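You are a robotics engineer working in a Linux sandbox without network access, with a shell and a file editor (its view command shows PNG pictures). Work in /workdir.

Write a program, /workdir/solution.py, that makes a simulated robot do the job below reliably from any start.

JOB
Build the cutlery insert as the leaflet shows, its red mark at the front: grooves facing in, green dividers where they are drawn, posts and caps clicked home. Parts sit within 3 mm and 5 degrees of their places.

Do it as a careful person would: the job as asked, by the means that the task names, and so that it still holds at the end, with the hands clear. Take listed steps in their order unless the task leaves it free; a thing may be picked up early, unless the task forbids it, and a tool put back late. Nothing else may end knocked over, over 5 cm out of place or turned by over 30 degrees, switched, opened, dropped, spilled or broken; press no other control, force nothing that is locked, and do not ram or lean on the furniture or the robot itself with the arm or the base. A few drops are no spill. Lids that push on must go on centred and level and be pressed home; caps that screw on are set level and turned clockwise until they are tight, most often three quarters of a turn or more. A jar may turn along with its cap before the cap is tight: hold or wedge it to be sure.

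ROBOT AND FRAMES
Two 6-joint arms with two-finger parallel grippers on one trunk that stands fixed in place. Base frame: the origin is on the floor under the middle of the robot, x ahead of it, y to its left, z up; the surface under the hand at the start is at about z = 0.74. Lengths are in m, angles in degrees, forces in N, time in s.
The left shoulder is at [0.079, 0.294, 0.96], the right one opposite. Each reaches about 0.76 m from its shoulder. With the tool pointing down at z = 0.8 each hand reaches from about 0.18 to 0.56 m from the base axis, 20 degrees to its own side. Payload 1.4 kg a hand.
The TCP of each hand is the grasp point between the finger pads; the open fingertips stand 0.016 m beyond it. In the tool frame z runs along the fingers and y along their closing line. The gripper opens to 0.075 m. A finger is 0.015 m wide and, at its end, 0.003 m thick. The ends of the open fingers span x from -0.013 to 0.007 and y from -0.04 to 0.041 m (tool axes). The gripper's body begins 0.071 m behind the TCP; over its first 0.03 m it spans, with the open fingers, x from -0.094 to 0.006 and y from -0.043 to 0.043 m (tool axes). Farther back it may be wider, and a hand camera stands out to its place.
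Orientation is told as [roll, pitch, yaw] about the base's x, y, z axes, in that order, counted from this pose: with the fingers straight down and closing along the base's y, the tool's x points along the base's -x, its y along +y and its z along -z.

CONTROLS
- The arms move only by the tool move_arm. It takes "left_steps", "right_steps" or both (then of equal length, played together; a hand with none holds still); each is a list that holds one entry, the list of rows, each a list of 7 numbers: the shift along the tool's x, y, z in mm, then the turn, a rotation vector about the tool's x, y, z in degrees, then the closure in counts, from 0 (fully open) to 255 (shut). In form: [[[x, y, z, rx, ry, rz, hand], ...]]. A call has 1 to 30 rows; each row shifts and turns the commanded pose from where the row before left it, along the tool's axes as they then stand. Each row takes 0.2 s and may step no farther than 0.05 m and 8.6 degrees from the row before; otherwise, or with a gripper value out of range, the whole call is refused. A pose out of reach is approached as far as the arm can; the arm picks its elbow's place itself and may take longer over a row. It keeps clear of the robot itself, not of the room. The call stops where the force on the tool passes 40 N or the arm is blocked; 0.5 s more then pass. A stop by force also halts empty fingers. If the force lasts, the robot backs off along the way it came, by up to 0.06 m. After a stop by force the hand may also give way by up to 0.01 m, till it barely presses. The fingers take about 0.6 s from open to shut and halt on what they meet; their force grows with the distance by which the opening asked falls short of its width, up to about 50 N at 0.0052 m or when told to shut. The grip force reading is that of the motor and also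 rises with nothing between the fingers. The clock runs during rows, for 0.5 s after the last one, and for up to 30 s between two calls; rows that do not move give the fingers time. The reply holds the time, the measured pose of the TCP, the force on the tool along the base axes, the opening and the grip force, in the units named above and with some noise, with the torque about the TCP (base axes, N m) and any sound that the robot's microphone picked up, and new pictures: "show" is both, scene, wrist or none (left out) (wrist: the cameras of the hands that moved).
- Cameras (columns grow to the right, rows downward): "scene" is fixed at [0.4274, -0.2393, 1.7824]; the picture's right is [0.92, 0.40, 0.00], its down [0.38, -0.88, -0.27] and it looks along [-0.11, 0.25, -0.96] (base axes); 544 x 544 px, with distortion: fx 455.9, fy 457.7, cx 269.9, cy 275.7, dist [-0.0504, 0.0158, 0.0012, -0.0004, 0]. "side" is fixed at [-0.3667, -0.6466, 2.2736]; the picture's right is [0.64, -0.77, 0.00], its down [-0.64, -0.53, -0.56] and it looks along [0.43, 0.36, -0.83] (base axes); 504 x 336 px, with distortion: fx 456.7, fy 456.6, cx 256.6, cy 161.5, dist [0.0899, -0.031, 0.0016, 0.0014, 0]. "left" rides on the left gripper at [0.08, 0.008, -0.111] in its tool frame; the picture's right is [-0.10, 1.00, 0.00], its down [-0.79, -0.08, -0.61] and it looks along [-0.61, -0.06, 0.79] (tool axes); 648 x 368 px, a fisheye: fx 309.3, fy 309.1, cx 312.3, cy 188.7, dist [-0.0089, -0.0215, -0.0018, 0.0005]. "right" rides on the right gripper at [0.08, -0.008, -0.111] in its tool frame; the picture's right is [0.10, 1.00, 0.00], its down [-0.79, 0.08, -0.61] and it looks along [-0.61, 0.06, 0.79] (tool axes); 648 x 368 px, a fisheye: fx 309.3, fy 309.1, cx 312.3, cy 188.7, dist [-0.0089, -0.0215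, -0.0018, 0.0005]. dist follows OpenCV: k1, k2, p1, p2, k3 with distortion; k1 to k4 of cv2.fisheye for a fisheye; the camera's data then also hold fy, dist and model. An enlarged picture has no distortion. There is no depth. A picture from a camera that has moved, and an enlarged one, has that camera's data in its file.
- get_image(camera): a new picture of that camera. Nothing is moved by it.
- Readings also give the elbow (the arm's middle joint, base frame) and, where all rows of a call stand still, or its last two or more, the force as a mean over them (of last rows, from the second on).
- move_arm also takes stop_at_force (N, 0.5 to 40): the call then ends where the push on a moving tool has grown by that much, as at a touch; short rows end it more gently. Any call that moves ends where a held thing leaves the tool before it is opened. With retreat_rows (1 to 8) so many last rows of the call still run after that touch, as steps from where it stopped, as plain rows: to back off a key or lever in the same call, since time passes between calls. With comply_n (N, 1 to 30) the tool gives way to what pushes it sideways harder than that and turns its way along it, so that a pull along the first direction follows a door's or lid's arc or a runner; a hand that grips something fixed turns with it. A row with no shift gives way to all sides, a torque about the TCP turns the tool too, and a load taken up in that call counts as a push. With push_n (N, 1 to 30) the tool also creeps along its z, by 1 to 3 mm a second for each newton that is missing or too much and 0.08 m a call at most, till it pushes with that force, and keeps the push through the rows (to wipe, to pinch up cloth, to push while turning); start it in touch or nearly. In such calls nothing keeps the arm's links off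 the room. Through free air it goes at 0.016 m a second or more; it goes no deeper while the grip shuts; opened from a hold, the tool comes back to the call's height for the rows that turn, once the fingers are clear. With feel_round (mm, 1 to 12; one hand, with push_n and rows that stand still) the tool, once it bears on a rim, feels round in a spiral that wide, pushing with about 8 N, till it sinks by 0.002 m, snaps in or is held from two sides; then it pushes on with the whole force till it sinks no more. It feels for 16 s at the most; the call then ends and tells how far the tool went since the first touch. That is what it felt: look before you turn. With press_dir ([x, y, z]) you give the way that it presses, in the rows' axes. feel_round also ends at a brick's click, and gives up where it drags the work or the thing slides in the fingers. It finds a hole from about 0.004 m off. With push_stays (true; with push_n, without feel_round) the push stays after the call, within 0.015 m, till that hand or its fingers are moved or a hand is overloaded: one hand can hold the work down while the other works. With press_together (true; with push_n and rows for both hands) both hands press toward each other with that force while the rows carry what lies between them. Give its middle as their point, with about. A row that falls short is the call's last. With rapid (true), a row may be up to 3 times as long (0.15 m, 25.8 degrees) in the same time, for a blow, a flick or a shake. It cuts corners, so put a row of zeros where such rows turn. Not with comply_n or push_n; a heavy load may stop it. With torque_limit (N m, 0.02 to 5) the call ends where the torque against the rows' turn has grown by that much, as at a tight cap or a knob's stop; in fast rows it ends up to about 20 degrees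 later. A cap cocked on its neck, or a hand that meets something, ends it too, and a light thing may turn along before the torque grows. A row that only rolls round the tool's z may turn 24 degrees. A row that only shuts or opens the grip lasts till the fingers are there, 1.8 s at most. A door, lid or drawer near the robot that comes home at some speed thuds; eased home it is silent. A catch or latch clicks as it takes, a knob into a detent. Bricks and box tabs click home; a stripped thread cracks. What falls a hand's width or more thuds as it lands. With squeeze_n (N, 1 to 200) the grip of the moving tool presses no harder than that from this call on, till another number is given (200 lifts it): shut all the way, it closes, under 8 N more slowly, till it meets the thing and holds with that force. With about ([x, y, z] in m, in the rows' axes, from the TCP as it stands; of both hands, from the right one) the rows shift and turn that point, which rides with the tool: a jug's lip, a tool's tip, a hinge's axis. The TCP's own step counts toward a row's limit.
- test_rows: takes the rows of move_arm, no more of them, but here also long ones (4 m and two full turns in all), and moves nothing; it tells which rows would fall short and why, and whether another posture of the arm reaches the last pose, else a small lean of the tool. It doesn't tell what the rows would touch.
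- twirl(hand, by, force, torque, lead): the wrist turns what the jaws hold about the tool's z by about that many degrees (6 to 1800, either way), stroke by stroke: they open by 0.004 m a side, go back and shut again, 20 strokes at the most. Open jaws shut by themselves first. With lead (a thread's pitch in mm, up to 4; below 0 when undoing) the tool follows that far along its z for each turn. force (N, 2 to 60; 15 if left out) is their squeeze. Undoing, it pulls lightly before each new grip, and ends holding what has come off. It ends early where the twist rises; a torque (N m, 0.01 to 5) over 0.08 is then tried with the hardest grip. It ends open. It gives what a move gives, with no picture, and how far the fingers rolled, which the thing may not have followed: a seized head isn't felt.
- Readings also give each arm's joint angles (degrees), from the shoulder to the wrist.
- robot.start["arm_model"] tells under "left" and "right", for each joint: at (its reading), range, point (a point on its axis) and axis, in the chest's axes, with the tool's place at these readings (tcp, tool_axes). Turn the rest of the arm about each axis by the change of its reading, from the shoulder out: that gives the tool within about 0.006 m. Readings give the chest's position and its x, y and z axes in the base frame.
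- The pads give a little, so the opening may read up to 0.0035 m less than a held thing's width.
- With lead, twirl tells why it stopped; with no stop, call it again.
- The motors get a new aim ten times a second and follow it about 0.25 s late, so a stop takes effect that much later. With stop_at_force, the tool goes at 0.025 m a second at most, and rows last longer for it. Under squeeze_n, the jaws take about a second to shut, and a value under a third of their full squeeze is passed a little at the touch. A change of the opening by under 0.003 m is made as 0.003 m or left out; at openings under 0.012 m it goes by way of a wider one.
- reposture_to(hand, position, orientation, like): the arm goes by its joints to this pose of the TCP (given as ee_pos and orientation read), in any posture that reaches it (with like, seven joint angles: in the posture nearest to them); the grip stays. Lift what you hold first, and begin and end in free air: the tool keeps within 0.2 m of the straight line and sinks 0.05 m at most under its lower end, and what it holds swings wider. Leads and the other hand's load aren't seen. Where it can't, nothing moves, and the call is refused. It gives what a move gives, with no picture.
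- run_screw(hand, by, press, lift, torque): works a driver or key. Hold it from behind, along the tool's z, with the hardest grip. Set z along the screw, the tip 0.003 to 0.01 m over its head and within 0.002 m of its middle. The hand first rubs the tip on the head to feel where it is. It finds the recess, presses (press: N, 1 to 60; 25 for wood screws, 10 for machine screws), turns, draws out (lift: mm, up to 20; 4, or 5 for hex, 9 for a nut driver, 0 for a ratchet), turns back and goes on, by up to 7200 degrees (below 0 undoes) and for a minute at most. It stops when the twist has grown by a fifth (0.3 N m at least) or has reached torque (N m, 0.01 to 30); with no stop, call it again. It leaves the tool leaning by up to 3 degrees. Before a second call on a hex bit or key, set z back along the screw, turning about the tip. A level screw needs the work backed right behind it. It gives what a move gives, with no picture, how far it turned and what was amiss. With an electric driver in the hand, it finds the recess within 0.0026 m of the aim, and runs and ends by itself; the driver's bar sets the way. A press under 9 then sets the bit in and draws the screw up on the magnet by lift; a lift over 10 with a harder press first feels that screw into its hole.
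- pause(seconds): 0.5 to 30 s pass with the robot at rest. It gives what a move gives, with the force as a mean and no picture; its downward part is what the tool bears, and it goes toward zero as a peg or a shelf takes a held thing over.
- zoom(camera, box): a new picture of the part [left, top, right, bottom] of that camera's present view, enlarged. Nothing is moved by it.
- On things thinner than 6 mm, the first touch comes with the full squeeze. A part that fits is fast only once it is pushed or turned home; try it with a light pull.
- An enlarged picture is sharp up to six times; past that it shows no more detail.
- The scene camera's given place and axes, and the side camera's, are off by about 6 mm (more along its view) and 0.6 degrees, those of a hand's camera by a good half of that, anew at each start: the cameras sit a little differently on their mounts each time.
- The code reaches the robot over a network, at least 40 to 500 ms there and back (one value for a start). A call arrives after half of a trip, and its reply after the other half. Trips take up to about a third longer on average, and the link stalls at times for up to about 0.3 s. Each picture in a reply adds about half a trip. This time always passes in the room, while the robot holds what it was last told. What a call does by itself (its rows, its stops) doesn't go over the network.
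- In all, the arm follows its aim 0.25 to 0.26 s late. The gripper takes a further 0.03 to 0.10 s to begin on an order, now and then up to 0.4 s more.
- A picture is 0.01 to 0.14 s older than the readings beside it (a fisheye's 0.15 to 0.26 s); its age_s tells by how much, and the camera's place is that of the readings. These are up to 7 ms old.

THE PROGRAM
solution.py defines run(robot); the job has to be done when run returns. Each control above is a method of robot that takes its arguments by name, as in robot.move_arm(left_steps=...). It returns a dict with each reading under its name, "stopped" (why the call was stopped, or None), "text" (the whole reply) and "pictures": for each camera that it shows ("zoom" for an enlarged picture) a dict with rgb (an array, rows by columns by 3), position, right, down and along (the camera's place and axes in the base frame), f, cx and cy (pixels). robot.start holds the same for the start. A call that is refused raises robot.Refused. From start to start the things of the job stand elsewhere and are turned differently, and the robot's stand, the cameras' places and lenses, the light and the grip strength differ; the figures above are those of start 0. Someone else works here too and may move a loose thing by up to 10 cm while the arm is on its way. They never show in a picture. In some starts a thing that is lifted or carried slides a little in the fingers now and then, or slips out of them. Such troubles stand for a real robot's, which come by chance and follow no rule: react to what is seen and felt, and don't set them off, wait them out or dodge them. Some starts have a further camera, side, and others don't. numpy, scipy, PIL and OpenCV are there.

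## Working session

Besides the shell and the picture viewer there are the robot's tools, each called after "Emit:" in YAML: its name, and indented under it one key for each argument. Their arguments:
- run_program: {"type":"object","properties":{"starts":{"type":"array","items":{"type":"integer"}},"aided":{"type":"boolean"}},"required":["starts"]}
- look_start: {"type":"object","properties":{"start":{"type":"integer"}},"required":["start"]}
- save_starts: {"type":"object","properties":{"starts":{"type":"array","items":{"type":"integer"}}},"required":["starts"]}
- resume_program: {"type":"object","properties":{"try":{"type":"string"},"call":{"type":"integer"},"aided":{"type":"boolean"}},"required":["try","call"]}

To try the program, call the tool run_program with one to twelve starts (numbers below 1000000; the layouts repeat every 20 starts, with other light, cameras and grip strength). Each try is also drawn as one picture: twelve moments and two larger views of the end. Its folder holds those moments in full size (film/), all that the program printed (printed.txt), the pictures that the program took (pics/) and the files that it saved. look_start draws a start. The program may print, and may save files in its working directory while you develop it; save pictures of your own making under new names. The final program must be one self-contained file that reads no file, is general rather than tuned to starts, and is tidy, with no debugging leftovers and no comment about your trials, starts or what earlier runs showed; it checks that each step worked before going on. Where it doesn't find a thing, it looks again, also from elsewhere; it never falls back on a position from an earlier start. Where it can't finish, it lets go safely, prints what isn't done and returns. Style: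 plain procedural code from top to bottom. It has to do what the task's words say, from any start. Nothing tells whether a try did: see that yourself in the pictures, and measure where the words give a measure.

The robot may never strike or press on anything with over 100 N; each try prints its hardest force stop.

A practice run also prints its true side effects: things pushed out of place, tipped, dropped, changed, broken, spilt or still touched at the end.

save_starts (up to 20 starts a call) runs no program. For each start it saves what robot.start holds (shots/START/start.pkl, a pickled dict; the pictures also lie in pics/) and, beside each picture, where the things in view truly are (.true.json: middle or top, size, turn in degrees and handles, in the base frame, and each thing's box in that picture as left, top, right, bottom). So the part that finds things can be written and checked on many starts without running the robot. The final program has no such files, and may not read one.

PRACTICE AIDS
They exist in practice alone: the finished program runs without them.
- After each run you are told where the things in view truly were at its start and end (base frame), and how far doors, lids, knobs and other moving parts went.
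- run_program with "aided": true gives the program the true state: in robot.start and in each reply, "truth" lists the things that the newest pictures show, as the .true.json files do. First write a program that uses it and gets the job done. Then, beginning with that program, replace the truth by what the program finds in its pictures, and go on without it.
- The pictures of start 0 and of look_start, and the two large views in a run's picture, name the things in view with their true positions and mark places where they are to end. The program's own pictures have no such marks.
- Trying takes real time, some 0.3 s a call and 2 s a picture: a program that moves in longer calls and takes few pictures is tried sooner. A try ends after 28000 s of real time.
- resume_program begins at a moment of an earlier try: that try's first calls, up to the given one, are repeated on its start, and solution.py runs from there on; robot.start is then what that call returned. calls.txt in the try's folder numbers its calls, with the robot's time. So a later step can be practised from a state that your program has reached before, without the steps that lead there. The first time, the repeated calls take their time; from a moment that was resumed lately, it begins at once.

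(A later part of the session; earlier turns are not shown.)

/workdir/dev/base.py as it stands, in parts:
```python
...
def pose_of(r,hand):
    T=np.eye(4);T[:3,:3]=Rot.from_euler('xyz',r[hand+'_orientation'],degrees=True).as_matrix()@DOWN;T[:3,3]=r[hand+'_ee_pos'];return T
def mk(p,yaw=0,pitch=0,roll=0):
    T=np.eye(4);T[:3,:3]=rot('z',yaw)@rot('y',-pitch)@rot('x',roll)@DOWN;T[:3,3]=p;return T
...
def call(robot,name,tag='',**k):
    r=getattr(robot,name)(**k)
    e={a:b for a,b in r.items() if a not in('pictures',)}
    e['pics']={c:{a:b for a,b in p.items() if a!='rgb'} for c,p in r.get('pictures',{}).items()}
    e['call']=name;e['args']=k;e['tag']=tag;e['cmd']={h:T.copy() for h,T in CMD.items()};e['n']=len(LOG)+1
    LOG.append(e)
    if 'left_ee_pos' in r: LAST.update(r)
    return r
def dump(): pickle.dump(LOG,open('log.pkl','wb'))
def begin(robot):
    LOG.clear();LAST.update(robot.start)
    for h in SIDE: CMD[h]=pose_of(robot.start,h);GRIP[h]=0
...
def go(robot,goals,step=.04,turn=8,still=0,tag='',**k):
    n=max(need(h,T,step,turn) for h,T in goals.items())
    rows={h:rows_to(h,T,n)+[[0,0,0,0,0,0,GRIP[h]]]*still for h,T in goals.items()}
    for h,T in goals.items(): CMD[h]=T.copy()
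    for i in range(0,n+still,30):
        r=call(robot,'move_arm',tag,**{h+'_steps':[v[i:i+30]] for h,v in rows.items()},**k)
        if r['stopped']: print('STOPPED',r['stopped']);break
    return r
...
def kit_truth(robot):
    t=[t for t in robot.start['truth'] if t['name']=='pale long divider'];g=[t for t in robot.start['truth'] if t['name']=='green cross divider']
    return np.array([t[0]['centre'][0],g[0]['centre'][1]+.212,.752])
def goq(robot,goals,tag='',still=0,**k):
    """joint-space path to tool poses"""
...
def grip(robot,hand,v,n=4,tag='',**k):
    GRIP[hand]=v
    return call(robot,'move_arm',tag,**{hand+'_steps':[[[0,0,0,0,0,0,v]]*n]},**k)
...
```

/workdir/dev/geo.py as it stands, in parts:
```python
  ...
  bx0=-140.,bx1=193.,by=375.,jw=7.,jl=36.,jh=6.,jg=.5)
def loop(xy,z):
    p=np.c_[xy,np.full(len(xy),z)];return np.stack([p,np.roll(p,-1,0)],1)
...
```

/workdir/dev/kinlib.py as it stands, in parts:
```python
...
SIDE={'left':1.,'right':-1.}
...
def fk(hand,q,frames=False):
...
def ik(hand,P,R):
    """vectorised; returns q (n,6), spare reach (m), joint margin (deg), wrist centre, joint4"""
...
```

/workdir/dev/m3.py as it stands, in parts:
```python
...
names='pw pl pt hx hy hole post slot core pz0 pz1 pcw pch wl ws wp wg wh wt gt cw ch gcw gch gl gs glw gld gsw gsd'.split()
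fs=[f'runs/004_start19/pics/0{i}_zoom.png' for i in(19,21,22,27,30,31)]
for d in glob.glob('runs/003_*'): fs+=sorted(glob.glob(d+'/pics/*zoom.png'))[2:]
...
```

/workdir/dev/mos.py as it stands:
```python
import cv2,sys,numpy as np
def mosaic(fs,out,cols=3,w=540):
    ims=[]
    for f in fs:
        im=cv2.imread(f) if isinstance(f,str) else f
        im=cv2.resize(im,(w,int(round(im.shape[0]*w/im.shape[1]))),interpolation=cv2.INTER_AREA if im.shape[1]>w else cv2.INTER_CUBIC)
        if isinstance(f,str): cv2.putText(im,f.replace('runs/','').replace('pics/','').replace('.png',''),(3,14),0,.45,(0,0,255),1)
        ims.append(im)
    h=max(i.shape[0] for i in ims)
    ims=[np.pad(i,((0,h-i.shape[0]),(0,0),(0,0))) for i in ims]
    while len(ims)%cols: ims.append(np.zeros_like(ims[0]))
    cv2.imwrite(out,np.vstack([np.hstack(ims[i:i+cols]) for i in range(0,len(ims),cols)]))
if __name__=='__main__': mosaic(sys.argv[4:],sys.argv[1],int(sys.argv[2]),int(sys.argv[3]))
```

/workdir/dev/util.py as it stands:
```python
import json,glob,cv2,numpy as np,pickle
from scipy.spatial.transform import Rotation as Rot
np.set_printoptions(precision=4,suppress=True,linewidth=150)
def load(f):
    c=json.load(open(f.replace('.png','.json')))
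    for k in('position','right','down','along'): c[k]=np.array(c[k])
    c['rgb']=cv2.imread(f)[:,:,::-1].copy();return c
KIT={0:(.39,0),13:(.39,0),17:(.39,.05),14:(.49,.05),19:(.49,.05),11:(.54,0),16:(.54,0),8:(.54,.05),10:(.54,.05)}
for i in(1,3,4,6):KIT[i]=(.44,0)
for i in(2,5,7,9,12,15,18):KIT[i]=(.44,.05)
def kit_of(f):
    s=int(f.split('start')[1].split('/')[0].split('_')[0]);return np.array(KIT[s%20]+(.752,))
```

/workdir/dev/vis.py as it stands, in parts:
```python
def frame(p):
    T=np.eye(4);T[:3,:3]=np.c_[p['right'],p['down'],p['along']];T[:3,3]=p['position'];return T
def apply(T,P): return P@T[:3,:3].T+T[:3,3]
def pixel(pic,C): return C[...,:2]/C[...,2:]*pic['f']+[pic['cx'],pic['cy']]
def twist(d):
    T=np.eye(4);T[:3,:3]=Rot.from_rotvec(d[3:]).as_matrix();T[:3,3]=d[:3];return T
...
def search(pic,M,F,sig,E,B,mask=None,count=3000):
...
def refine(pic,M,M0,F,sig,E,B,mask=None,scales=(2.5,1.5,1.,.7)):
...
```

View /workdir/v/a.png

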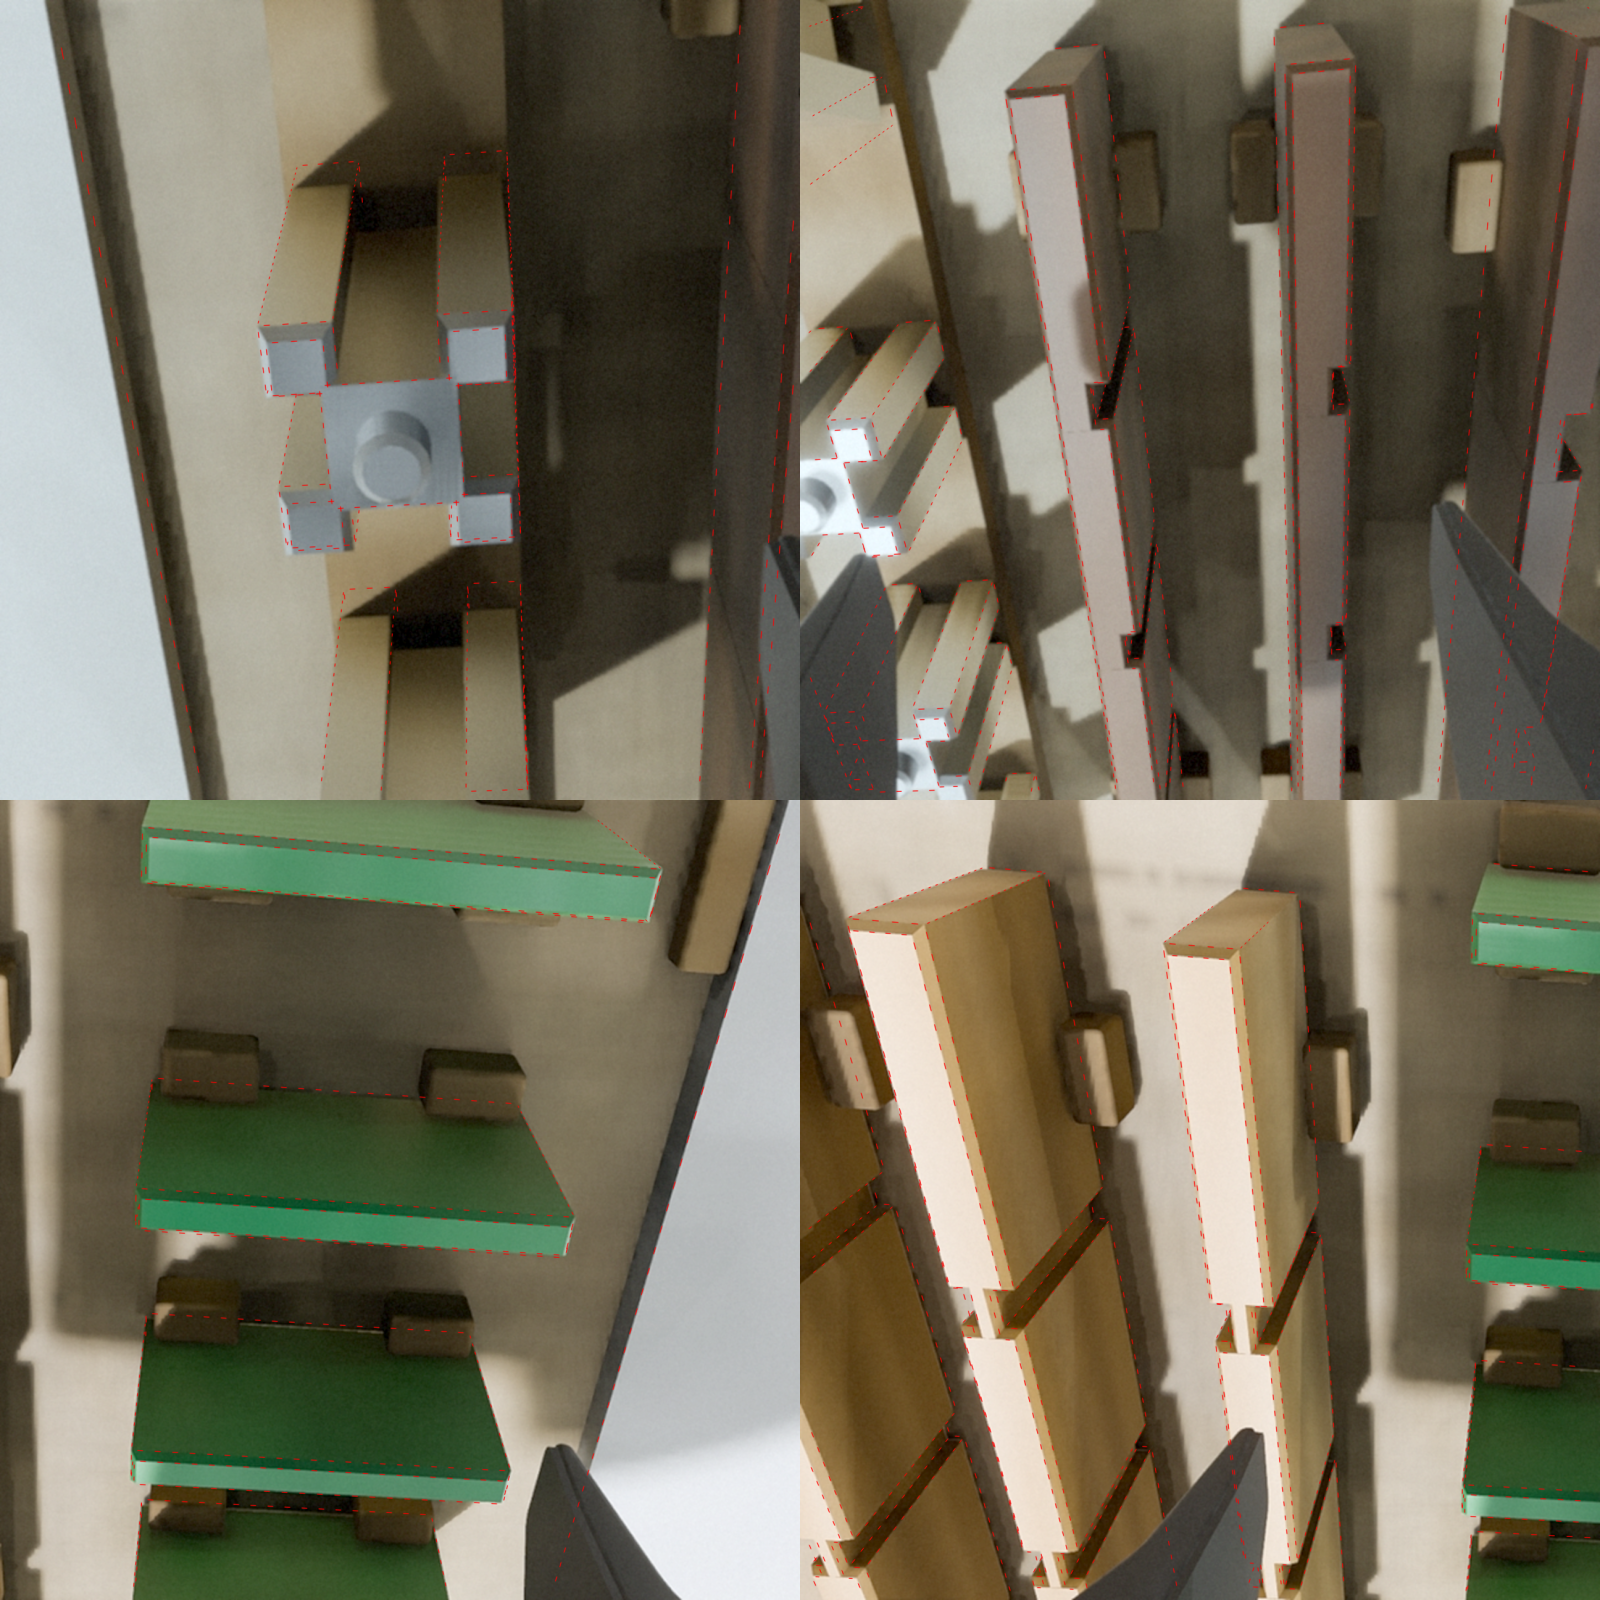

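```bash
cd /workdir
sed -i 's/^def loop/G.update(pw=122.,pl=152.,pt=10.,hx=108.,hy=138.,hole=5.3,slot=5.3,core=7.2,pz0=11.,pz1=61.,pcw=.95,pch=2.2,wl=130.55,ws=100.55,wp=106.6,wg=31.95,cw=.95,ch=2.2,gcw=.6,gch=2.2,gl=69.,gs=52.,glw=5.3,gld=5.,gsw=3.3,gsd=3.2,studh=6.)\ndef loop/' dev/geo.py
cat > dev/e4.py <<'E'
BOX=[150,30,474,240]
def run(robot):
    begin(robot)
    K=kit_truth(robot);rng=np.random.default_rng(1)
    for hand,other in(('left','right'),('right','left')):
        s=SIDE[hand]
        goq(robot,{other:fk(other,[-60,0,95,70,90,0]),hand:mk(K+[-.05,s*.25,.16])})
        n=0
        while n<22:
            T=mk(K+[rng.uniform(-.1,.12),s*rng.uniform(-.1,.3),rng.uniform(.11,.15)],rng.choice([0,0,90,-90])+rng.uniform(-10,10),rng.uniform(-10,30))
            q,sp,mg,_=ik(hand,T[:3,3],T[:3,:3])
            if sp[0]<.004 or mg[0]<4: continue
            goq(robot,{hand:T},'big',still=2);call(robot,'zoom','big'+hand,camera=hand,box=BOX);n+=1
    hand='right'
    T=mk(K+[-.02,-.2,.11],0,10);goq(robot,{hand:T},'big',still=2)
    for i in range(3):
        grip(robot,hand,0,2,'still');call(robot,'zoom','still'+hand,camera=hand,box=BOX)
    for ax in range(3):
        for d in [2]*5+[-2]*7:
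            T=T.copy();T[ax,3]+=d/1000;go(robot,{hand:T},tag='small',still=1);call(robot,'zoom','small'+hand,camera=hand,box=BOX)
    dump()
E
cat dev/kinlib.py dev/base.py dev/e4.py > solution.py
```

```text
(no output)
```

Emit:
run_program:
  starts: [1,2]
  aided: true

```text
start 1: the program ran to its end; ended at 226 s after 169 calls; force stops 0; side effects: none; picture: runs/005_start1/film.png
truly, at the start (base frame, m): long dark wall middle [0.47, 0.362, 0.777], turned 0.0 degrees; short dark wall middle [0.44, 0.28, 0.777], turned 0.0 degrees; long dark wall middle [0.47, 0.321, 0.777], turned 0.0 degrees; short dark wall middle [0.44, 0.239, 0.777], turned 0.0 degrees; pale long divider middle [0.44, -0.28, 0.777], turned 0.0 degrees; pale long divider middle [0.44, -0.321, 0.777], turned 0.0 degrees; pale long divider middle [0.44, -0.362, 0.777], turned 0.0 degrees; green cross divider middle [0.33, -0.212, 0.777], turned -90.0 degrees; green cross divider middle [0.375, -0.212, 0.777], turned -90.0 degrees; green cross divider middle [0.42, -0.212, 0.777], turned -90.0 degrees; green cross divider middle [0.465, -0.212, 0.777], turned -90.0 degrees; green cross divider middle [0.51, -0.212, 0.777], turned -90.0 degrees; slotted corner post middle [0.335, 0.192, 0.786], turned -90.0 degrees; black post cap middle [0.616, 0.126, 0.758], turned 135.0 degrees; slotted corner post middle [0.397, 0.192, 0.786], turned -90.0 degrees; black post cap middle [0.61, 0.035, 0.758], turned -90.0 degrees
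truly, at the end (base frame, m): long dark wall middle [0.47, 0.362, 0.777], turned 0.0 degrees; short dark wall middle [0.44, 0.28, 0.777], turned 0.0 degrees; long dark wall middle [0.47, 0.321, 0.777], turned 0.0 degrees; short dark wall middle [0.44, 0.239, 0.777], turned 0.0 degrees; pale long divider middle [0.44, -0.28, 0.777], turned 0.0 degrees; pale long divider middle [0.44, -0.321, 0.777], turned 0.0 degrees; pale long divider middle [0.44, -0.362, 0.777], turned 0.0 degrees; green cross divider middle [0.33, -0.212, 0.777], turned -90.0 degrees; green cross divider middle [0.375, -0.212, 0.777], turned -90.0 degrees; green cross divider middle [0.42, -0.212, 0.777], turned -90.0 degrees; green cross divider middle [0.465, -0.212, 0.777], turned -90.0 degrees; green cross divider middle [0.51, -0.212, 0.777], turned -90.0 degrees; slotted corner post middle [0.335, 0.192, 0.786], turned -90.0 degrees; black post cap middle [0.616, 0.126, 0.758], turned 135.0 degrees; slotted corner post middle [0.397, 0.192, 0.786], turned -90.0 degrees; black post cap middle [0.61, 0.035, 0.758], turned -90.0 degrees

start 2: the program ran to its end; ended at 192 s after 169 calls; force stops 0; side effects: none; picture: runs/005_start2/film.png
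truly, at the start (base frame, m): long dark wall middle [0.47, 0.412, 0.777], turned 0.0 degrees; short dark wall middle [0.44, 0.33, 0.777], turned 0.0 degrees; long dark wall middle [0.47, 0.371, 0.777], turned 0.0 degrees; short dark wall middle [0.44, 0.289, 0.777], turned 0.0 degrees; pale long divider middle [0.44, -0.23, 0.777], turned 0.0 degrees; pale long divider middle [0.44, -0.271, 0.777], turned 0.0 degrees; pale long divider middle [0.44, -0.312, 0.777], turned 0.0 degrees; green cross divider middle [0.33, -0.162, 0.777], turned -90.0 degrees; green cross divider middle [0.375, -0.162, 0.777], turned -90.0 degrees; green cross divider middle [0.42, -0.162, 0.777], turned -90.0 degrees; green cross divider middle [0.465, -0.162, 0.777], turned -90.0 degrees; green cross divider middle [0.51, -0.162, 0.777], turned -90.0 degrees; slotted corner post middle [0.335, 0.242, 0.786], turned -90.0 degrees; black post cap middle [0.61, 0.194, 0.758], turned -74.0 degrees; slotted corner post middle [0.397, 0.242, 0.786], turned -90.0 degrees; black post cap middle [0.61, 0.085, 0.758], turned -90.0 degrees
truly, at the end (base frame, m): long dark wall middle [0.47, 0.412, 0.777], turned 0.0 degrees; short dark wall middle [0.44, 0.33, 0.777], turned 0.0 degrees; long dark wall middle [0.47, 0.371, 0.777], turned 0.0 degrees; short dark wall middle [0.44, 0.289, 0.777], turned 0.0 degrees; pale long divider middle [0.44, -0.23, 0.777], turned 0.0 degrees; pale long divider middle [0.44, -0.271, 0.777], turned 0.0 degrees; pale long divider middle [0.44, -0.312, 0.777], turned 0.0 degrees; green cross divider middle [0.33, -0.162, 0.777], turned -90.0 degrees; green cross divider middle [0.375, -0.162, 0.777], turned -90.0 degrees; green cross divider middle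 [0.42, -0.162, 0.777], turned -90.0 degrees; green cross divider middle [0.465, -0.162, 0.777], turned -90.0 degrees; green cross divider middle [0.51, -0.162, 0.777], turned -90.0 degrees; slotted corner post middle [0.335, 0.242, 0.786], turned -90.0 degrees; black post cap middle [0.61, 0.194, 0.758], turned -74.0 degrees; slotted corner post middle [0.397, 0.242, 0.786], turned -90.0 degrees; black post cap middle [0.61, 0.085, 0.758], turned -90.0 degrees
```

```bash
cd /workdir; cat > dev/m4.py <<'E'
import sys,time;sys.path.insert(0,'dev')
from util import *
for f in('kinlib','base','geo','vis'):exec(open(f'dev/{f}.py').read())
E,B=kit(G)
def pics_of(d):
    L=pickle.load(open(d+'/log.pkl','rb'));fs=sorted(glob.glob(d+'/pics/*zoom.png'),key=lambda f:int(f.split('/')[-1].split('_')[0]));k=0;last=None
    for e in L:
        if 'left_ee_pos' in e: last=e
        if e['call']=='zoom': yield e,last,fs[k];k+=1
if __name__=='__main__':
  for d in sys.argv[1:]:
    out=[]
    for e,last,f in pics_of(d):
        hand=e['args']['camera'];pic=load(f);T=frame(pic);T[:3,3]-=kit_of(f);M0=np.linalg.inv(T)
        sig=np.r_[[.008]*3,np.radians([2.5]*3)]
        M,s=search(pic,M0,np.eye(4),sig,E,B);M,cov,q,n=refine(pic,M,M0,np.eye(4),sig,E,B)
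        C=np.linalg.inv(M);C[:3,3]+=kit_of(f)
        out.append(dict(hand=hand,tag=e['tag'],true=C,read=frame(pic),s=s,q=q,n=n,cov=cov,last=last,f=f))
    pickle.dump(out,open(d+'/reg.pkl','wb'))
E
python3 dev/m4.py runs/005_start1 & python3 dev/m4.py runs/005_start2; wait; cat > dev/m5.py <<'E'
import sys,time;sys.path.insert(0,'dev')
from util import *
for f in('kinlib','base'):exec(open(f'dev/{f}.py').read())
np.set_printoptions(precision=1,suppress=True,linewidth=170)
R=pickle.load(open(sys.argv[1]+'/reg.pkl','rb'))
for o in R:
    if o['tag'].startswith('big'): continue
    h=o['hand'];Tr=pose_of(o['last'],h);Tt=o['true']@np.linalg.inv(o['read'])@Tr;Tc=o['last']['cmd'][h]
    if o['tag'].startswith('still'): z=Tc[:3,3].copy()
    qc=ik(h,Tc[:3,3],Tc[:3,:3])[0][0];qr=np.delete(o['last'][h+'_joint angles'],2)
    print((Tc[:3,3]-z)*1e3,(Tr[:3,3]-z)*1e3,(Tt[:3,3]-Tr[:3,3])*1e3,Rot.from_matrix(Tt[:3,:3]@Tr[:3,:3].T).as_rotvec(degrees=True),qc-qr,np.array(o['last'][h+'_contact_force']))
E
python3 dev/m5.py runs/005_start1
```

```text
[0. 0. 0.] [-1.  -1.1 -5.8] [-3.6  4.5  1.5] [ 0.2 -2.4 -0.8] [ 0.4 -0.7 -0.4  0.5  0.6  0.5] [ 3.9  0.7 -0.4]
[0. 0. 0.] [-1.1 -1.1 -5.8] [-3.6  4.5  1.5] [ 0.3 -2.4 -0.8] [ 0.4 -0.7 -0.4  0.5  0.6  0.5] [ 3.8  0.2 -0.6]
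[0. 0. 0.] [-1.2 -1.1 -5.7] [-3.6  4.5  1.5] [ 0.3 -2.4 -0.8] [ 0.4 -0.7 -0.4  0.5  0.6  0.5] [ 3.5  0.9 -0.3]
[ 2. -0.  0.] [-1.2 -0.9 -5.7] [-3.7  4.4  1.4] [ 0.3 -2.4 -0.8] [ 0.3 -0.3 -1.   0.7  0.6  0.4] [ 1.3  0.4 -0.6]
[ 4. -0.  0.] [-0.9 -1.  -5.6] [-3.8  4.5  1.5] [ 0.3 -2.4 -0.8] [ 0.2  0.1 -1.5  0.9  0.5  0.3] [-1.3  0.4 -0.2]
[ 6. -0.  0.] [ 2.2 -0.1 -3.3] [-3.7  4.6  1.5] [ 0.3 -2.4 -0.8] [ 0.1  0.4 -1.5  1.   0.5  0.2] [-2.1 -0.4 -0.5]
[ 8. -0.  0.] [ 6.2  0.5 -0.2] [-3.9  5.2  1.8] [ 0.3 -2.4 -0.8] [ 0.1  0.8 -1.4  1.1  0.5  0.1] [-1.7 -0.8 -0.6]
[10. -0.  0.] [8.7 0.8 1.9] [-3.7  5.5  1.8] [ 0.3 -2.5 -0.7] [ 0.1  1.1 -1.3  1.1  0.5  0.1] [-3.5 -0.3 -0.9]
[ 8. -0.  0.] [8.5 1.3 1.9] [-3.4  5.1  1.8] [ 0.3 -2.4 -0.8] [ 0.1  0.7 -0.7  0.9  0.5  0.1] [ 0.1 -0.5 -0.2]
[ 6. -0.  0.] [8.4 1.3 2. ] [-3.4  5.   1.8] [ 0.3 -2.4 -0.8] [ 0.1  0.3 -0.2  0.7  0.5  0.2] [ 1.  -0.5  0. ]
[ 4. -0.  0.] [ 5.3  0.8 -0.6] [-3.5  4.6  1.7] [ 0.3 -2.4 -0.8] [ 0.1  0.  -0.2  0.5  0.5  0.3] [ 2.9 -0.1 -0.3]
[ 2. -0.  0.] [ 2.8 -0.  -2. ] [-3.6  4.7  1.6] [ 0.3 -2.4 -0.8] [ 0.2 -0.4  0.   0.4  0.6  0.4] [4.7 0.3 0.4]
[ 0. -0.  0.] [-1.5 -0.6 -5. ] [-3.4  4.5  1.4] [ 0.3 -2.4 -0.8] [ 0.3 -0.7 -0.2  0.3  0.6  0.3] [ 4.1 -0.4 -0.4]
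[-2. -0.  0.] [-3.2 -0.3 -4.7] [-3.7  4.8  1.4] [ 0.3 -2.4 -0.8] [ 0.2 -0.8 -0.2  0.2  0.6  0.3] [3.  0.8 0.2]
[-4. -0.  0.] [-5.3 -0.7 -4.8] [-3.5  4.8  1.4] [ 0.2 -2.4 -0.8] [ 0.3 -0.7 -0.1  0.1  0.6  0.4] [ 2.5  0.7 -1.3]
[-4.  2.  0.] [-5.9  1.4 -4.6] [-3.8  4.6  1.3] [ 0.3 -2.4 -0.8] [ 0.3 -0.6 -0.3  0.1  0.6  0.4] [ 2.5  0.7 -0.5]
[-4.  4.  0.] [-6.5  3.4 -4.7] [-3.6  4.6  1.5] [ 0.3 -2.4 -0.8] [ 0.2 -0.5 -0.4  0.2  0.6  0.3] [ 1.8 -0.9 -0.4]
[-4.  6.  0.] [-6.7  4.8 -4.7] [-4.   4.6  1.5] [ 0.2 -2.4 -0.8] [ 0.4 -0.4 -0.6  0.3  0.6  0.4] [ 0.5  0.  -0.4]
[-4.  8.  0.] [-7.3  6.8 -4.6] [-3.9  4.8  1.4] [ 0.3 -2.4 -0.8] [ 0.3 -0.3 -0.8  0.4  0.7  0.3] [ 0.5 -0.1 -0.5]
[-4. 10.  0.] [-7.7  8.6 -4.4] [-3.9  4.5  1.6] [ 0.3 -2.4 -0.8] [ 0.3 -0.1 -1.   0.4  0.7  0.4] [ 0.5 -1.   0.1]
[-4.  8.  0.] [-7.6  8.3 -4.3] [-4.   4.8  1.6] [ 0.3 -2.4 -0.8] [ 0.1 -0.2 -0.8  0.4  0.7  0.1] [ 0.5 -0.3  0. ]
[-4.  6.  0.] [-7.3  7.3 -4.1] [-4.2  6.1  1.4] [ 0.3 -2.4 -0.6] [-0.  -0.3 -0.6  0.3  0.5 -0.1] [1.3 0.4 0.2]
[-4.  4.  0.] [-7.2  6.5 -4.3] [-4.4  6.7  1.5] [ 0.3 -2.4 -0.5] [-0.2 -0.4 -0.4  0.2  0.5 -0.3] [ 2.5 -0.5 -1.4]
[-4.  2.  0.] [-6.9  5.3 -4.4] [-4.5  6.6  1.7] [ 0.3 -2.4 -0.5] [-0.3 -0.5 -0.4  0.1  0.4 -0.6] [1.6 2.2 0.3]
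[-4. -0.  0.] [-6.4  2.8 -4.5] [-4.2  6.6  1.4] [ 0.3 -2.4 -0.6] [-0.3 -0.5 -0.2  0.1  0.4 -0.6] [ 2.6  1.1 -0.4]
[-4. -2.  0.] [-6.4  0.7 -4.6] [-4.2  6.5  1.5] [ 0.3 -2.4 -0.5] [-0.3 -0.7 -0.1  0.1  0.3 -0.6] [ 2.4  0.9 -0.8]
[-4. -4.  0.] [-6.5 -1.6 -4.9] [-4.2  6.7  1.5] [ 0.3 -2.5 -0.6] [-0.3 -0.8 -0.2  0.   0.3 -0.7] [ 2.4  1.3 -1. ]
[-4. -4.  2.] [-5.9 -1.4 -3. ] [-4.2  6.4  1.5] [ 0.2 -2.5 -0.6] [-0.3 -0.5 -0.4  0.5  0.3 -0.7] [ 2.7  2.  -0.3]
[-4. -4.  4.] [-5.6 -1.4 -1.8] [-4.3  6.7  1.5] [ 0.3 -2.5 -0.6] [-0.2 -0.5 -0.7  0.9  0.3 -0.7] [ 2.   0.8 -0.4]
[-4. -4.  6.] [-6.1 -1.6 -1.7] [-4.4  6.7  1.4] [ 0.3 -2.5 -0.6] [-0.2 -0.6 -1.   1.2  0.3 -0.7] [ 1.   1.8 -0.8]
[-4. -4.  8.] [-7.6 -2.   0.5] [-4.2  6.5  1.6] [ 0.3 -2.5 -0.6] [-0.2 -0.5 -1.1  1.1  0.3 -0.7] [ 0.1  0.5 -2.7]
[-4. -4. 10.] [-9.3 -2.8  0.8] [-4.1  6.4  1.3] [ 0.2 -2.5 -0.6] [-0.2 -0.6 -1.4  1.   0.3 -0.7] [ 0.3  0.  -1.7]
[-4. -4.  8.] [-9.1 -2.9  0.9] [-4.1  6.5  1.3] [ 0.2 -2.5 -0.6] [-0.2 -0.5 -1.1  0.6  0.3 -0.7] [ 1.6  1.  -1.5]
[-4. -4.  6.] [-9.  -2.9  1. ] [-4.1  6.4  1.5] [ 0.2 -2.5 -0.6] [-0.2 -0.3 -0.9  0.2  0.3 -0.7] [ 1.2  1.2 -0.1]
[-4. -4.  4.] [-7.5 -2.5  0.9] [-4.3  6.6  1.4] [ 0.2 -2.5 -0.6] [-0.2 -0.2 -0.6  0.2  0.3 -0.6] [ 1.9  0.1 -0.2]
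[-4. -4.  2.] [-6.1 -2.1  0.8] [-4.2  6.5  1.5] [ 0.2 -2.5 -0.6] [-0.2 -0.  -0.3  0.1  0.3 -0.6] [2.3 0.3 0.2]
[-4. -4.  0.] [-5.9 -2.2 -0.3] [-4.3  6.7  1.6] [ 0.3 -2.5 -0.6] [-0.2  0.2 -0.4  0.   0.3 -0.6] [0.5 0.9 0. ]
[-4. -4. -2.] [-4.6 -2.  -0.4] [-4.2  6.5  1.6] [ 0.3 -2.5 -0.6] [-0.2  0.3 -0.1  0.   0.3 -0.6] [1.1 0.8 0.3]
[-4. -4. -4.] [-3.8 -1.7 -1.2] [-4.1  6.4  2. ] [ 0.3 -2.5 -0.6] [-0.2  0.5 -0.1  0.   0.3 -0.6] [ 1.5  0.5 -0.6]
```

```bash
cd /workdir; cat > dev/m6.py <<'E'
import sys,time;sys.path.insert(0,'dev')
from util import *
from scipy.optimize import least_squares
for f in('kinlib','base','vis'):exec(open(f'dev/{f}.py').read())
np.set_printoptions(precision=2,suppress=True,linewidth=170)
def grav(h,q):
    T,fr=fk(h,q,True)
    ms=[(1,1.2,(fr[1][0]+fr[2][0])/2),(2,1.0,(fr[2][0]+fr[3][0])/2),(3,.45,fr[4][0]),(5,.9,apply(T,np.array([-.044,0,-.11])))]
    return np.array([sum(np.cross(p-fr[j][0],[0,0,-9.81*m])@fr[j][1] for k,m,p in ms if k>=j) for j in range(6)])
for d in sys.argv[1:]:
  R=pickle.load(open(d+'/reg.pkl','rb'))
  for h in SIDE:
    O=[o for o in R if o['hand']==h and o['tag'].startswith('big')]
    print(d,h,'scores',np.sort([o['s'] for o in O])[:5])
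    O=[o for o in O if o['s']>.25]
    for o in O:
        Tr=pose_of(o['last'],h);o['q']=ik(h,Tr[:3,3],Tr[:3,:3])[0][0];Tc=o['last']['cmd'][h];o['qc']=ik(h,Tc[:3,3],Tc[:3,:3])[0][0];o['g']=grav(h,o['q']);o['X']=np.linalg.inv(Tr)@o['read']
    X=O[0]['X']
    def res(p,use):
        out=[]
        for o in O:
            sg=np.sign(o['qc']-o['q'])
            q=o['q']+p[:6]+use[0]*p[12:18]*o['g']+use[1]*p[18:24]*np.where(abs(o['g'])>.1,np.sign(o['g']),-sg)
            C=fk(h,q)@X@twist(np.r_[p[6:9]/1000,np.radians(p[9:12])]);D=np.linalg.inv(C@np.linalg.inv(X))@o['true']@np.linalg.inv(X)
            out+=[*D[:3,3]*1000,*Rot.from_matrix(D[:3,:3]).as_rotvec(degrees=True)*3]
        return np.r_[out,p*.1]
    for use in((0,0),(1,0),(1,1)):
        r=least_squares(res,np.zeros(24),args=(use,),loss='soft_l1');e=r.fun[:-24].reshape(-1,6)/[1,1,1,3,3,3]
        print(use,'rms',e.std(0),'max',abs(e).max(0))
    print('  off',r.x[:6],'mount',r.x[6:12],'\n  comp',r.x[12:18],'lash',r.x[18:])
    A=np.array([o['qc']-o['q'] for o in O]);print('  cmd-read min',A.min(0),'max',A.max(0))
E
python3 dev/m6.py runs/005_start1 runs/005_start2
```

```text
runs/005_start1 left scores [0.49 0.54 0.56 0.57 0.58]
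(0, 0) rms [0.85 1.05 0.78 0.22 0.18 0.15] max [2.22 2.87 1.62 0.48 0.42 0.24]
(1, 0) rms [0.85 0.81 0.55 0.21 0.15 0.15] max [2.23 2.13 1.49 0.48 0.31 0.24]
(1, 1) rms [0.33 0.37 0.58 0.17 0.14 0.03] max [0.89 0.76 1.7  0.35 0.3  0.1 ]
  off [-0.48 -0.7   0.28 -0.78 -1.16  0.45] mount [-0.75 -1.99 -7.03  0.01 -0.56  0.59] 
  comp [ 0.    0.07  0.09  0.28  1.12 -0.  ] lash [ 0.14 -0.7   0.28  0.05  0.13  0.05]
  cmd-read min [-0.31 -1.41 -0.74 -1.35 -0.79 -0.59] max [0.4  1.06 0.96 0.86 0.74 0.77]
runs/005_start1 right scores [0.37 0.54 0.57 0.58 0.58]
(0, 0) rms [2.14 1.76 1.44 0.36 0.28 0.18] max [6.2  4.12 3.59 0.69 0.74 0.41]
(1, 0) rms [1.13 1.38 0.92 0.36 0.3  0.15] max [3.42 2.92 2.48 0.83 0.64 0.36]
(1, 1) rms [1.03 1.31 0.92 0.38 0.32 0.11] max [2.82 2.95 2.5  0.75 0.83 0.23]
  off [ 0.65 -1.94  1.22 -1.96  0.92  2.26] mount [ 1.56 -5.03  0.48 -0.54  0.56 -0.78] 
  comp [-0.    0.2  -0.06  0.85  2.59  0.  ] lash [ 0.05 -1.94  1.21  0.01  0.12  0.06]
  cmd-read min [-0.29 -1.06 -1.89 -0.69 -0.71 -0.77] max [0.37 1.45 0.78 1.17 0.85 0.62]
runs/005_start2 left scores [0.42 0.43 0.45 0.46 0.48]
(0, 0) rms [3.17 2.58 1.33 0.33 0.32 0.18] max [6.77 7.43 2.35 0.79 0.84 0.46]
(1, 0) rms [3.08 2.45 0.8  0.4  0.27 0.18] max [6.51 6.64 2.11 0.91 0.61 0.48]
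(1, 1) rms [2.55 2.25 0.8  0.39 0.28 0.2 ] max [5.93 7.41 2.07 0.96 0.66 0.44]
  off [-0.68  1.57 -0.76  2.69 -0.04  1.17] mount [-0.34  2.26 -0.76  0.34 -0.06 -0.46] 
  comp [-0.   -0.11 -0.18  0.65  0.97 -0.  ] lash [ 0.25  1.56 -0.76  0.01  0.03  0.05]
  cmd-read min [-0.58 -1.48 -1.17 -1.24 -0.69 -0.73] max [0.31 1.21 1.46 1.18 0.6  0.53]
runs/005_start2 right scores [0.42 0.55 0.57 0.57 0.58]
(0, 0) rms [0.91 1.25 1.49 0.35 0.25 0.17] max [1.75 3.29 3.34 0.76 0.77 0.52]
(1, 0) rms [0.75 1.09 1.04 0.3  0.2  0.16] max [1.46 2.46 2.36 0.62 0.57 0.5 ]
(1, 1) rms [0.53 0.82 1.01 0.3  0.21 0.11] max [1.25 2.14 2.55 0.59 0.5  0.21]
  off [ 0.41 -1.07  0.92 -1.66  0.77  0.23] mount [ 0.17 -4.28  0.36 -0.18 -0.25 -0.07] 
  comp [-0.    0.12 -0.05  0.39  0.12 -0.  ] lash [ 0.14 -1.06  0.92  0.05  0.13  0.1 ]
  cmd-read min [-0.52 -1.23 -1.95 -0.68 -0.8  -0.8 ] max [0.41 1.35 0.68 1.55 0.81 0.79]
```

```bash
cd /workdir; cat > dev/m7.py <<'E'
exec(open('dev/m6.py').read().split('for d in sys')[0])
def design(h,q,sg):
    T,fr=fk(h,q,True);g=grav(h,q);p=T[:3,3];cols={}
    tw=lambda c,a:np.r_[np.cross(a,p-c)*1000,a*57.3]*np.radians(1)
    cols['off']=[tw(*f)*1.5 for f in fr]
    cols['mount']=[np.r_[a*4,0,0,0] for a in T[:3,:3].T]+[tw(apply(T,np.array([.08,0,-.111])),a)*.4 for a in T[:3,:3].T]
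    cols['comp']=[tw(*fr[j])*g[j]*k for j,k in((1,.15),(2,.15),(3,.7),(4,1.5))]
    cols['lash']=[tw(*fr[j])*(np.sign(g[j]) if abs(g[j])>.1 else -sg[j])*.15 for j in(0,3,4,5)]
    cols['base']=[np.r_[a*10,0,0,0] for a in np.eye(3)]+[tw(fr[0][0],a)*.5 for a in np.eye(3)[:2]]
    cols['link']=[np.r_[(fr[j+1][0]-fr[j][0])*10,0,0,0] for j in(1,2,3)]+[tw(fr[j][0],np.cross(fr[j][1],b))*.3 for j in(1,2,3) for b in([0,0,1],np.cross(fr[j][1],[0,0,1]))]
    cols['gain']=[tw(*fr[j])*(q[j]-[0,45,60,70,90,0][j])*.01 for j in range(6)]
    cols['sin']=[tw(*fr[j])*f(np.radians(q[j])*k)*.5 for j in range(6) for f in(np.sin,np.cos) for k in(1,2)]
    return cols
for d in sys.argv[1:]:
  R=pickle.load(open(d+'/reg.pkl','rb'))
  for h in SIDE:
    O=[o for o in R if o['hand']==h and o['tag'].startswith('big')];Y=[];C=[]
    for o in O:
        Tr=pose_of(o['last'],h);q=ik(h,Tr[:3,3],Tr[:3,:3])[0][0];Tc=o['last']['cmd'][h];qc=ik(h,Tc[:3,3],Tc[:3,:3])[0][0]
        Tt=o['true']@np.linalg.inv(o['read'])@Tr
        Y.append(np.r_[(Tt-Tr)[:3,3]*1000,Rot.from_matrix(Tt[:3,:3]@Tr[:3,:3].T).as_rotvec(degrees=True)]);C.append(design(h,q,np.sign(qc-q)))
    Y=np.array(Y);print(d,h,'raw',Y.mean(0),Y.std(0))
    b=['off','mount','comp','lash']
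    for use in(b,b+['base'],b+['base','link'],b+['base','gain'],b+['base','sin'],b+['base','link','gain','sin']):
        A=np.array([np.array(sum((c[k] for k in use),[])).T for c in C]);w=1/np.array([.5,.5,.5,.1,.1,.1]);e=[]
        for i in range(len(A)):
            m=np.arange(len(A))!=i;a=(A[m]*w[:,None]).reshape(-1,A.shape[2]);p=np.linalg.solve(a.T@a+np.eye(a.shape[1]),a.T@(Y[m]*w).ravel());e.append(Y[i]-A[i]@p)
        print('  ',use[4:],np.std(e,0))
E
python3 dev/m7.py runs/005_start1 runs/005_start2
```

```text
runs/005_start1 left raw [-4.22  2.48  3.87 -1.19 -0.3  -0.04] [3.16 5.45 1.18 0.23 0.33 0.25]
   [] [0.32 0.31 0.76 0.23 0.11 0.04]
   ['base'] [0.23 0.35 0.44 0.09 0.07 0.04]
   ['base', 'link'] [0.24 0.34 0.43 0.09 0.08 0.04]
   ['base', 'gain'] [0.24 0.34 0.44 0.09 0.07 0.04]
   ['base', 'sin'] [0.25 0.38 0.44 0.09 0.08 0.04]
   ['base', 'link', 'gain', 'sin'] [0.24 0.38 0.44 0.09 0.08 0.04]
runs/005_start1 right raw [-3.74  4.58  1.36  0.27 -2.38 -0.64] [2.47 3.   1.18 0.45 0.23 0.18]
   [] [1.15 1.73 1.21 0.35 0.29 0.16]
   ['base'] [0.62 0.82 0.34 0.16 0.17 0.12]
   ['base', 'link'] [0.62 0.86 0.35 0.16 0.17 0.12]
   ['base', 'gain'] [0.62 0.81 0.34 0.16 0.17 0.13]
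   ['base', 'sin'] [0.7  0.83 0.39 0.17 0.16 0.14]
   ['base', 'link', 'gain', 'sin'] [0.69 0.86 0.4  0.17 0.17 0.13]
runs/005_start2 left raw [-1.04  4.51 -2.56  0.76  2.86  2.09] [2.26 3.7  1.27 1.01 0.38 0.19]
   [] [1.67 3.47 1.25 0.43 0.27 0.18]
   ['base'] [0.35 0.73 0.71 0.13 0.09 0.15]
   ['base', 'link'] [0.34 0.69 0.73 0.13 0.09 0.15]
   ['base', 'gain'] [0.39 0.72 0.7  0.13 0.08 0.12]
   ['base', 'sin'] [0.39 0.73 0.74 0.13 0.08 0.13]
   ['base', 'link', 'gain', 'sin'] [0.36 0.72 0.75 0.13 0.09 0.13]
runs/005_start2 right raw [-1.79  0.14 -2.95 -0.23 -1.44 -0.04] [1.55 1.89 1.23 0.21 0.18 0.16]
   [] [0.7  0.88 1.05 0.27 0.22 0.13]
   ['base'] [0.52 0.66 0.38 0.17 0.18 0.1 ]
   ['base', 'link'] [0.56 0.76 0.39 0.16 0.17 0.11]
   ['base', 'gain'] [0.5  0.69 0.37 0.17 0.18 0.1 ]
   ['base', 'sin'] [0.58 0.68 0.41 0.16 0.17 0.13]
   ['base', 'link', 'gain', 'sin'] [0.59 0.76 0.39 0.16 0.17 0.14]
```

```bash
cd /workdir
cat > dev/m8.py <<'E'
import sys;sys.path.insert(0,'dev')
from m4 import *
from mos import mosaic
L=list(pics_of('runs/004_start19'))
# scene correction from the kit
ims=[]
e,last,f=L[2];pic=load(f);T=frame(pic);T[:3,3]-=kit_of(f);M0=np.linalg.inv(T);sig=np.r_[[.006]*3,np.radians([.6]*3)]
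M,s=search(pic,M0,np.eye(4),sig,E,B);M=refine(pic,M,M0,np.eye(4),sig,E,B)[0];print(s)
for i,ax,off in((0,1,0.0),(2,0,-.04),(4,0,.04)):
    e,last,f=L[i];pic=load(f);Tt=pose_of(last,'left');Tt[:3,3]-=kit_of(f)
    res=.0005;a=np.arange(-.15,.12,res);z=np.arange(-.29,.04,res);Z,A=np.meshgrid(z,a,indexing='ij')
    P=np.zeros(Z.shape+(3,));P[...,2]=Z;P[...,ax]=A;P[...,1-ax]=off
    u=pixel(pic,apply(M@Tt,P)).astype(np.float32);im=cv2.remap(pic['rgb'][:,:,::-1],u[...,0],u[...,1],1).copy()
    for v in np.arange(-.28,.04,.02): r=int((v+.29)/res);cv2.line(im,(0,r),(999,r),(255,0,0),1);cv2.putText(im,'%d'%round(v*1000),(0,r-2),0,.4,(0,0,255))
    for v in np.arange(-.14,.12,.02): r=int((v+.15)/res);cv2.line(im,(r,0),(r,999),(255,0,0),1);cv2.putText(im,'%d'%round(v*1000),(r+1,10),0,.4,(0,0,255))
    ims.append(im)
cv2.imwrite('v/a.png',np.hstack(ims))
E
python3 dev/m8.py
```

```text
0.5287131554772504
```

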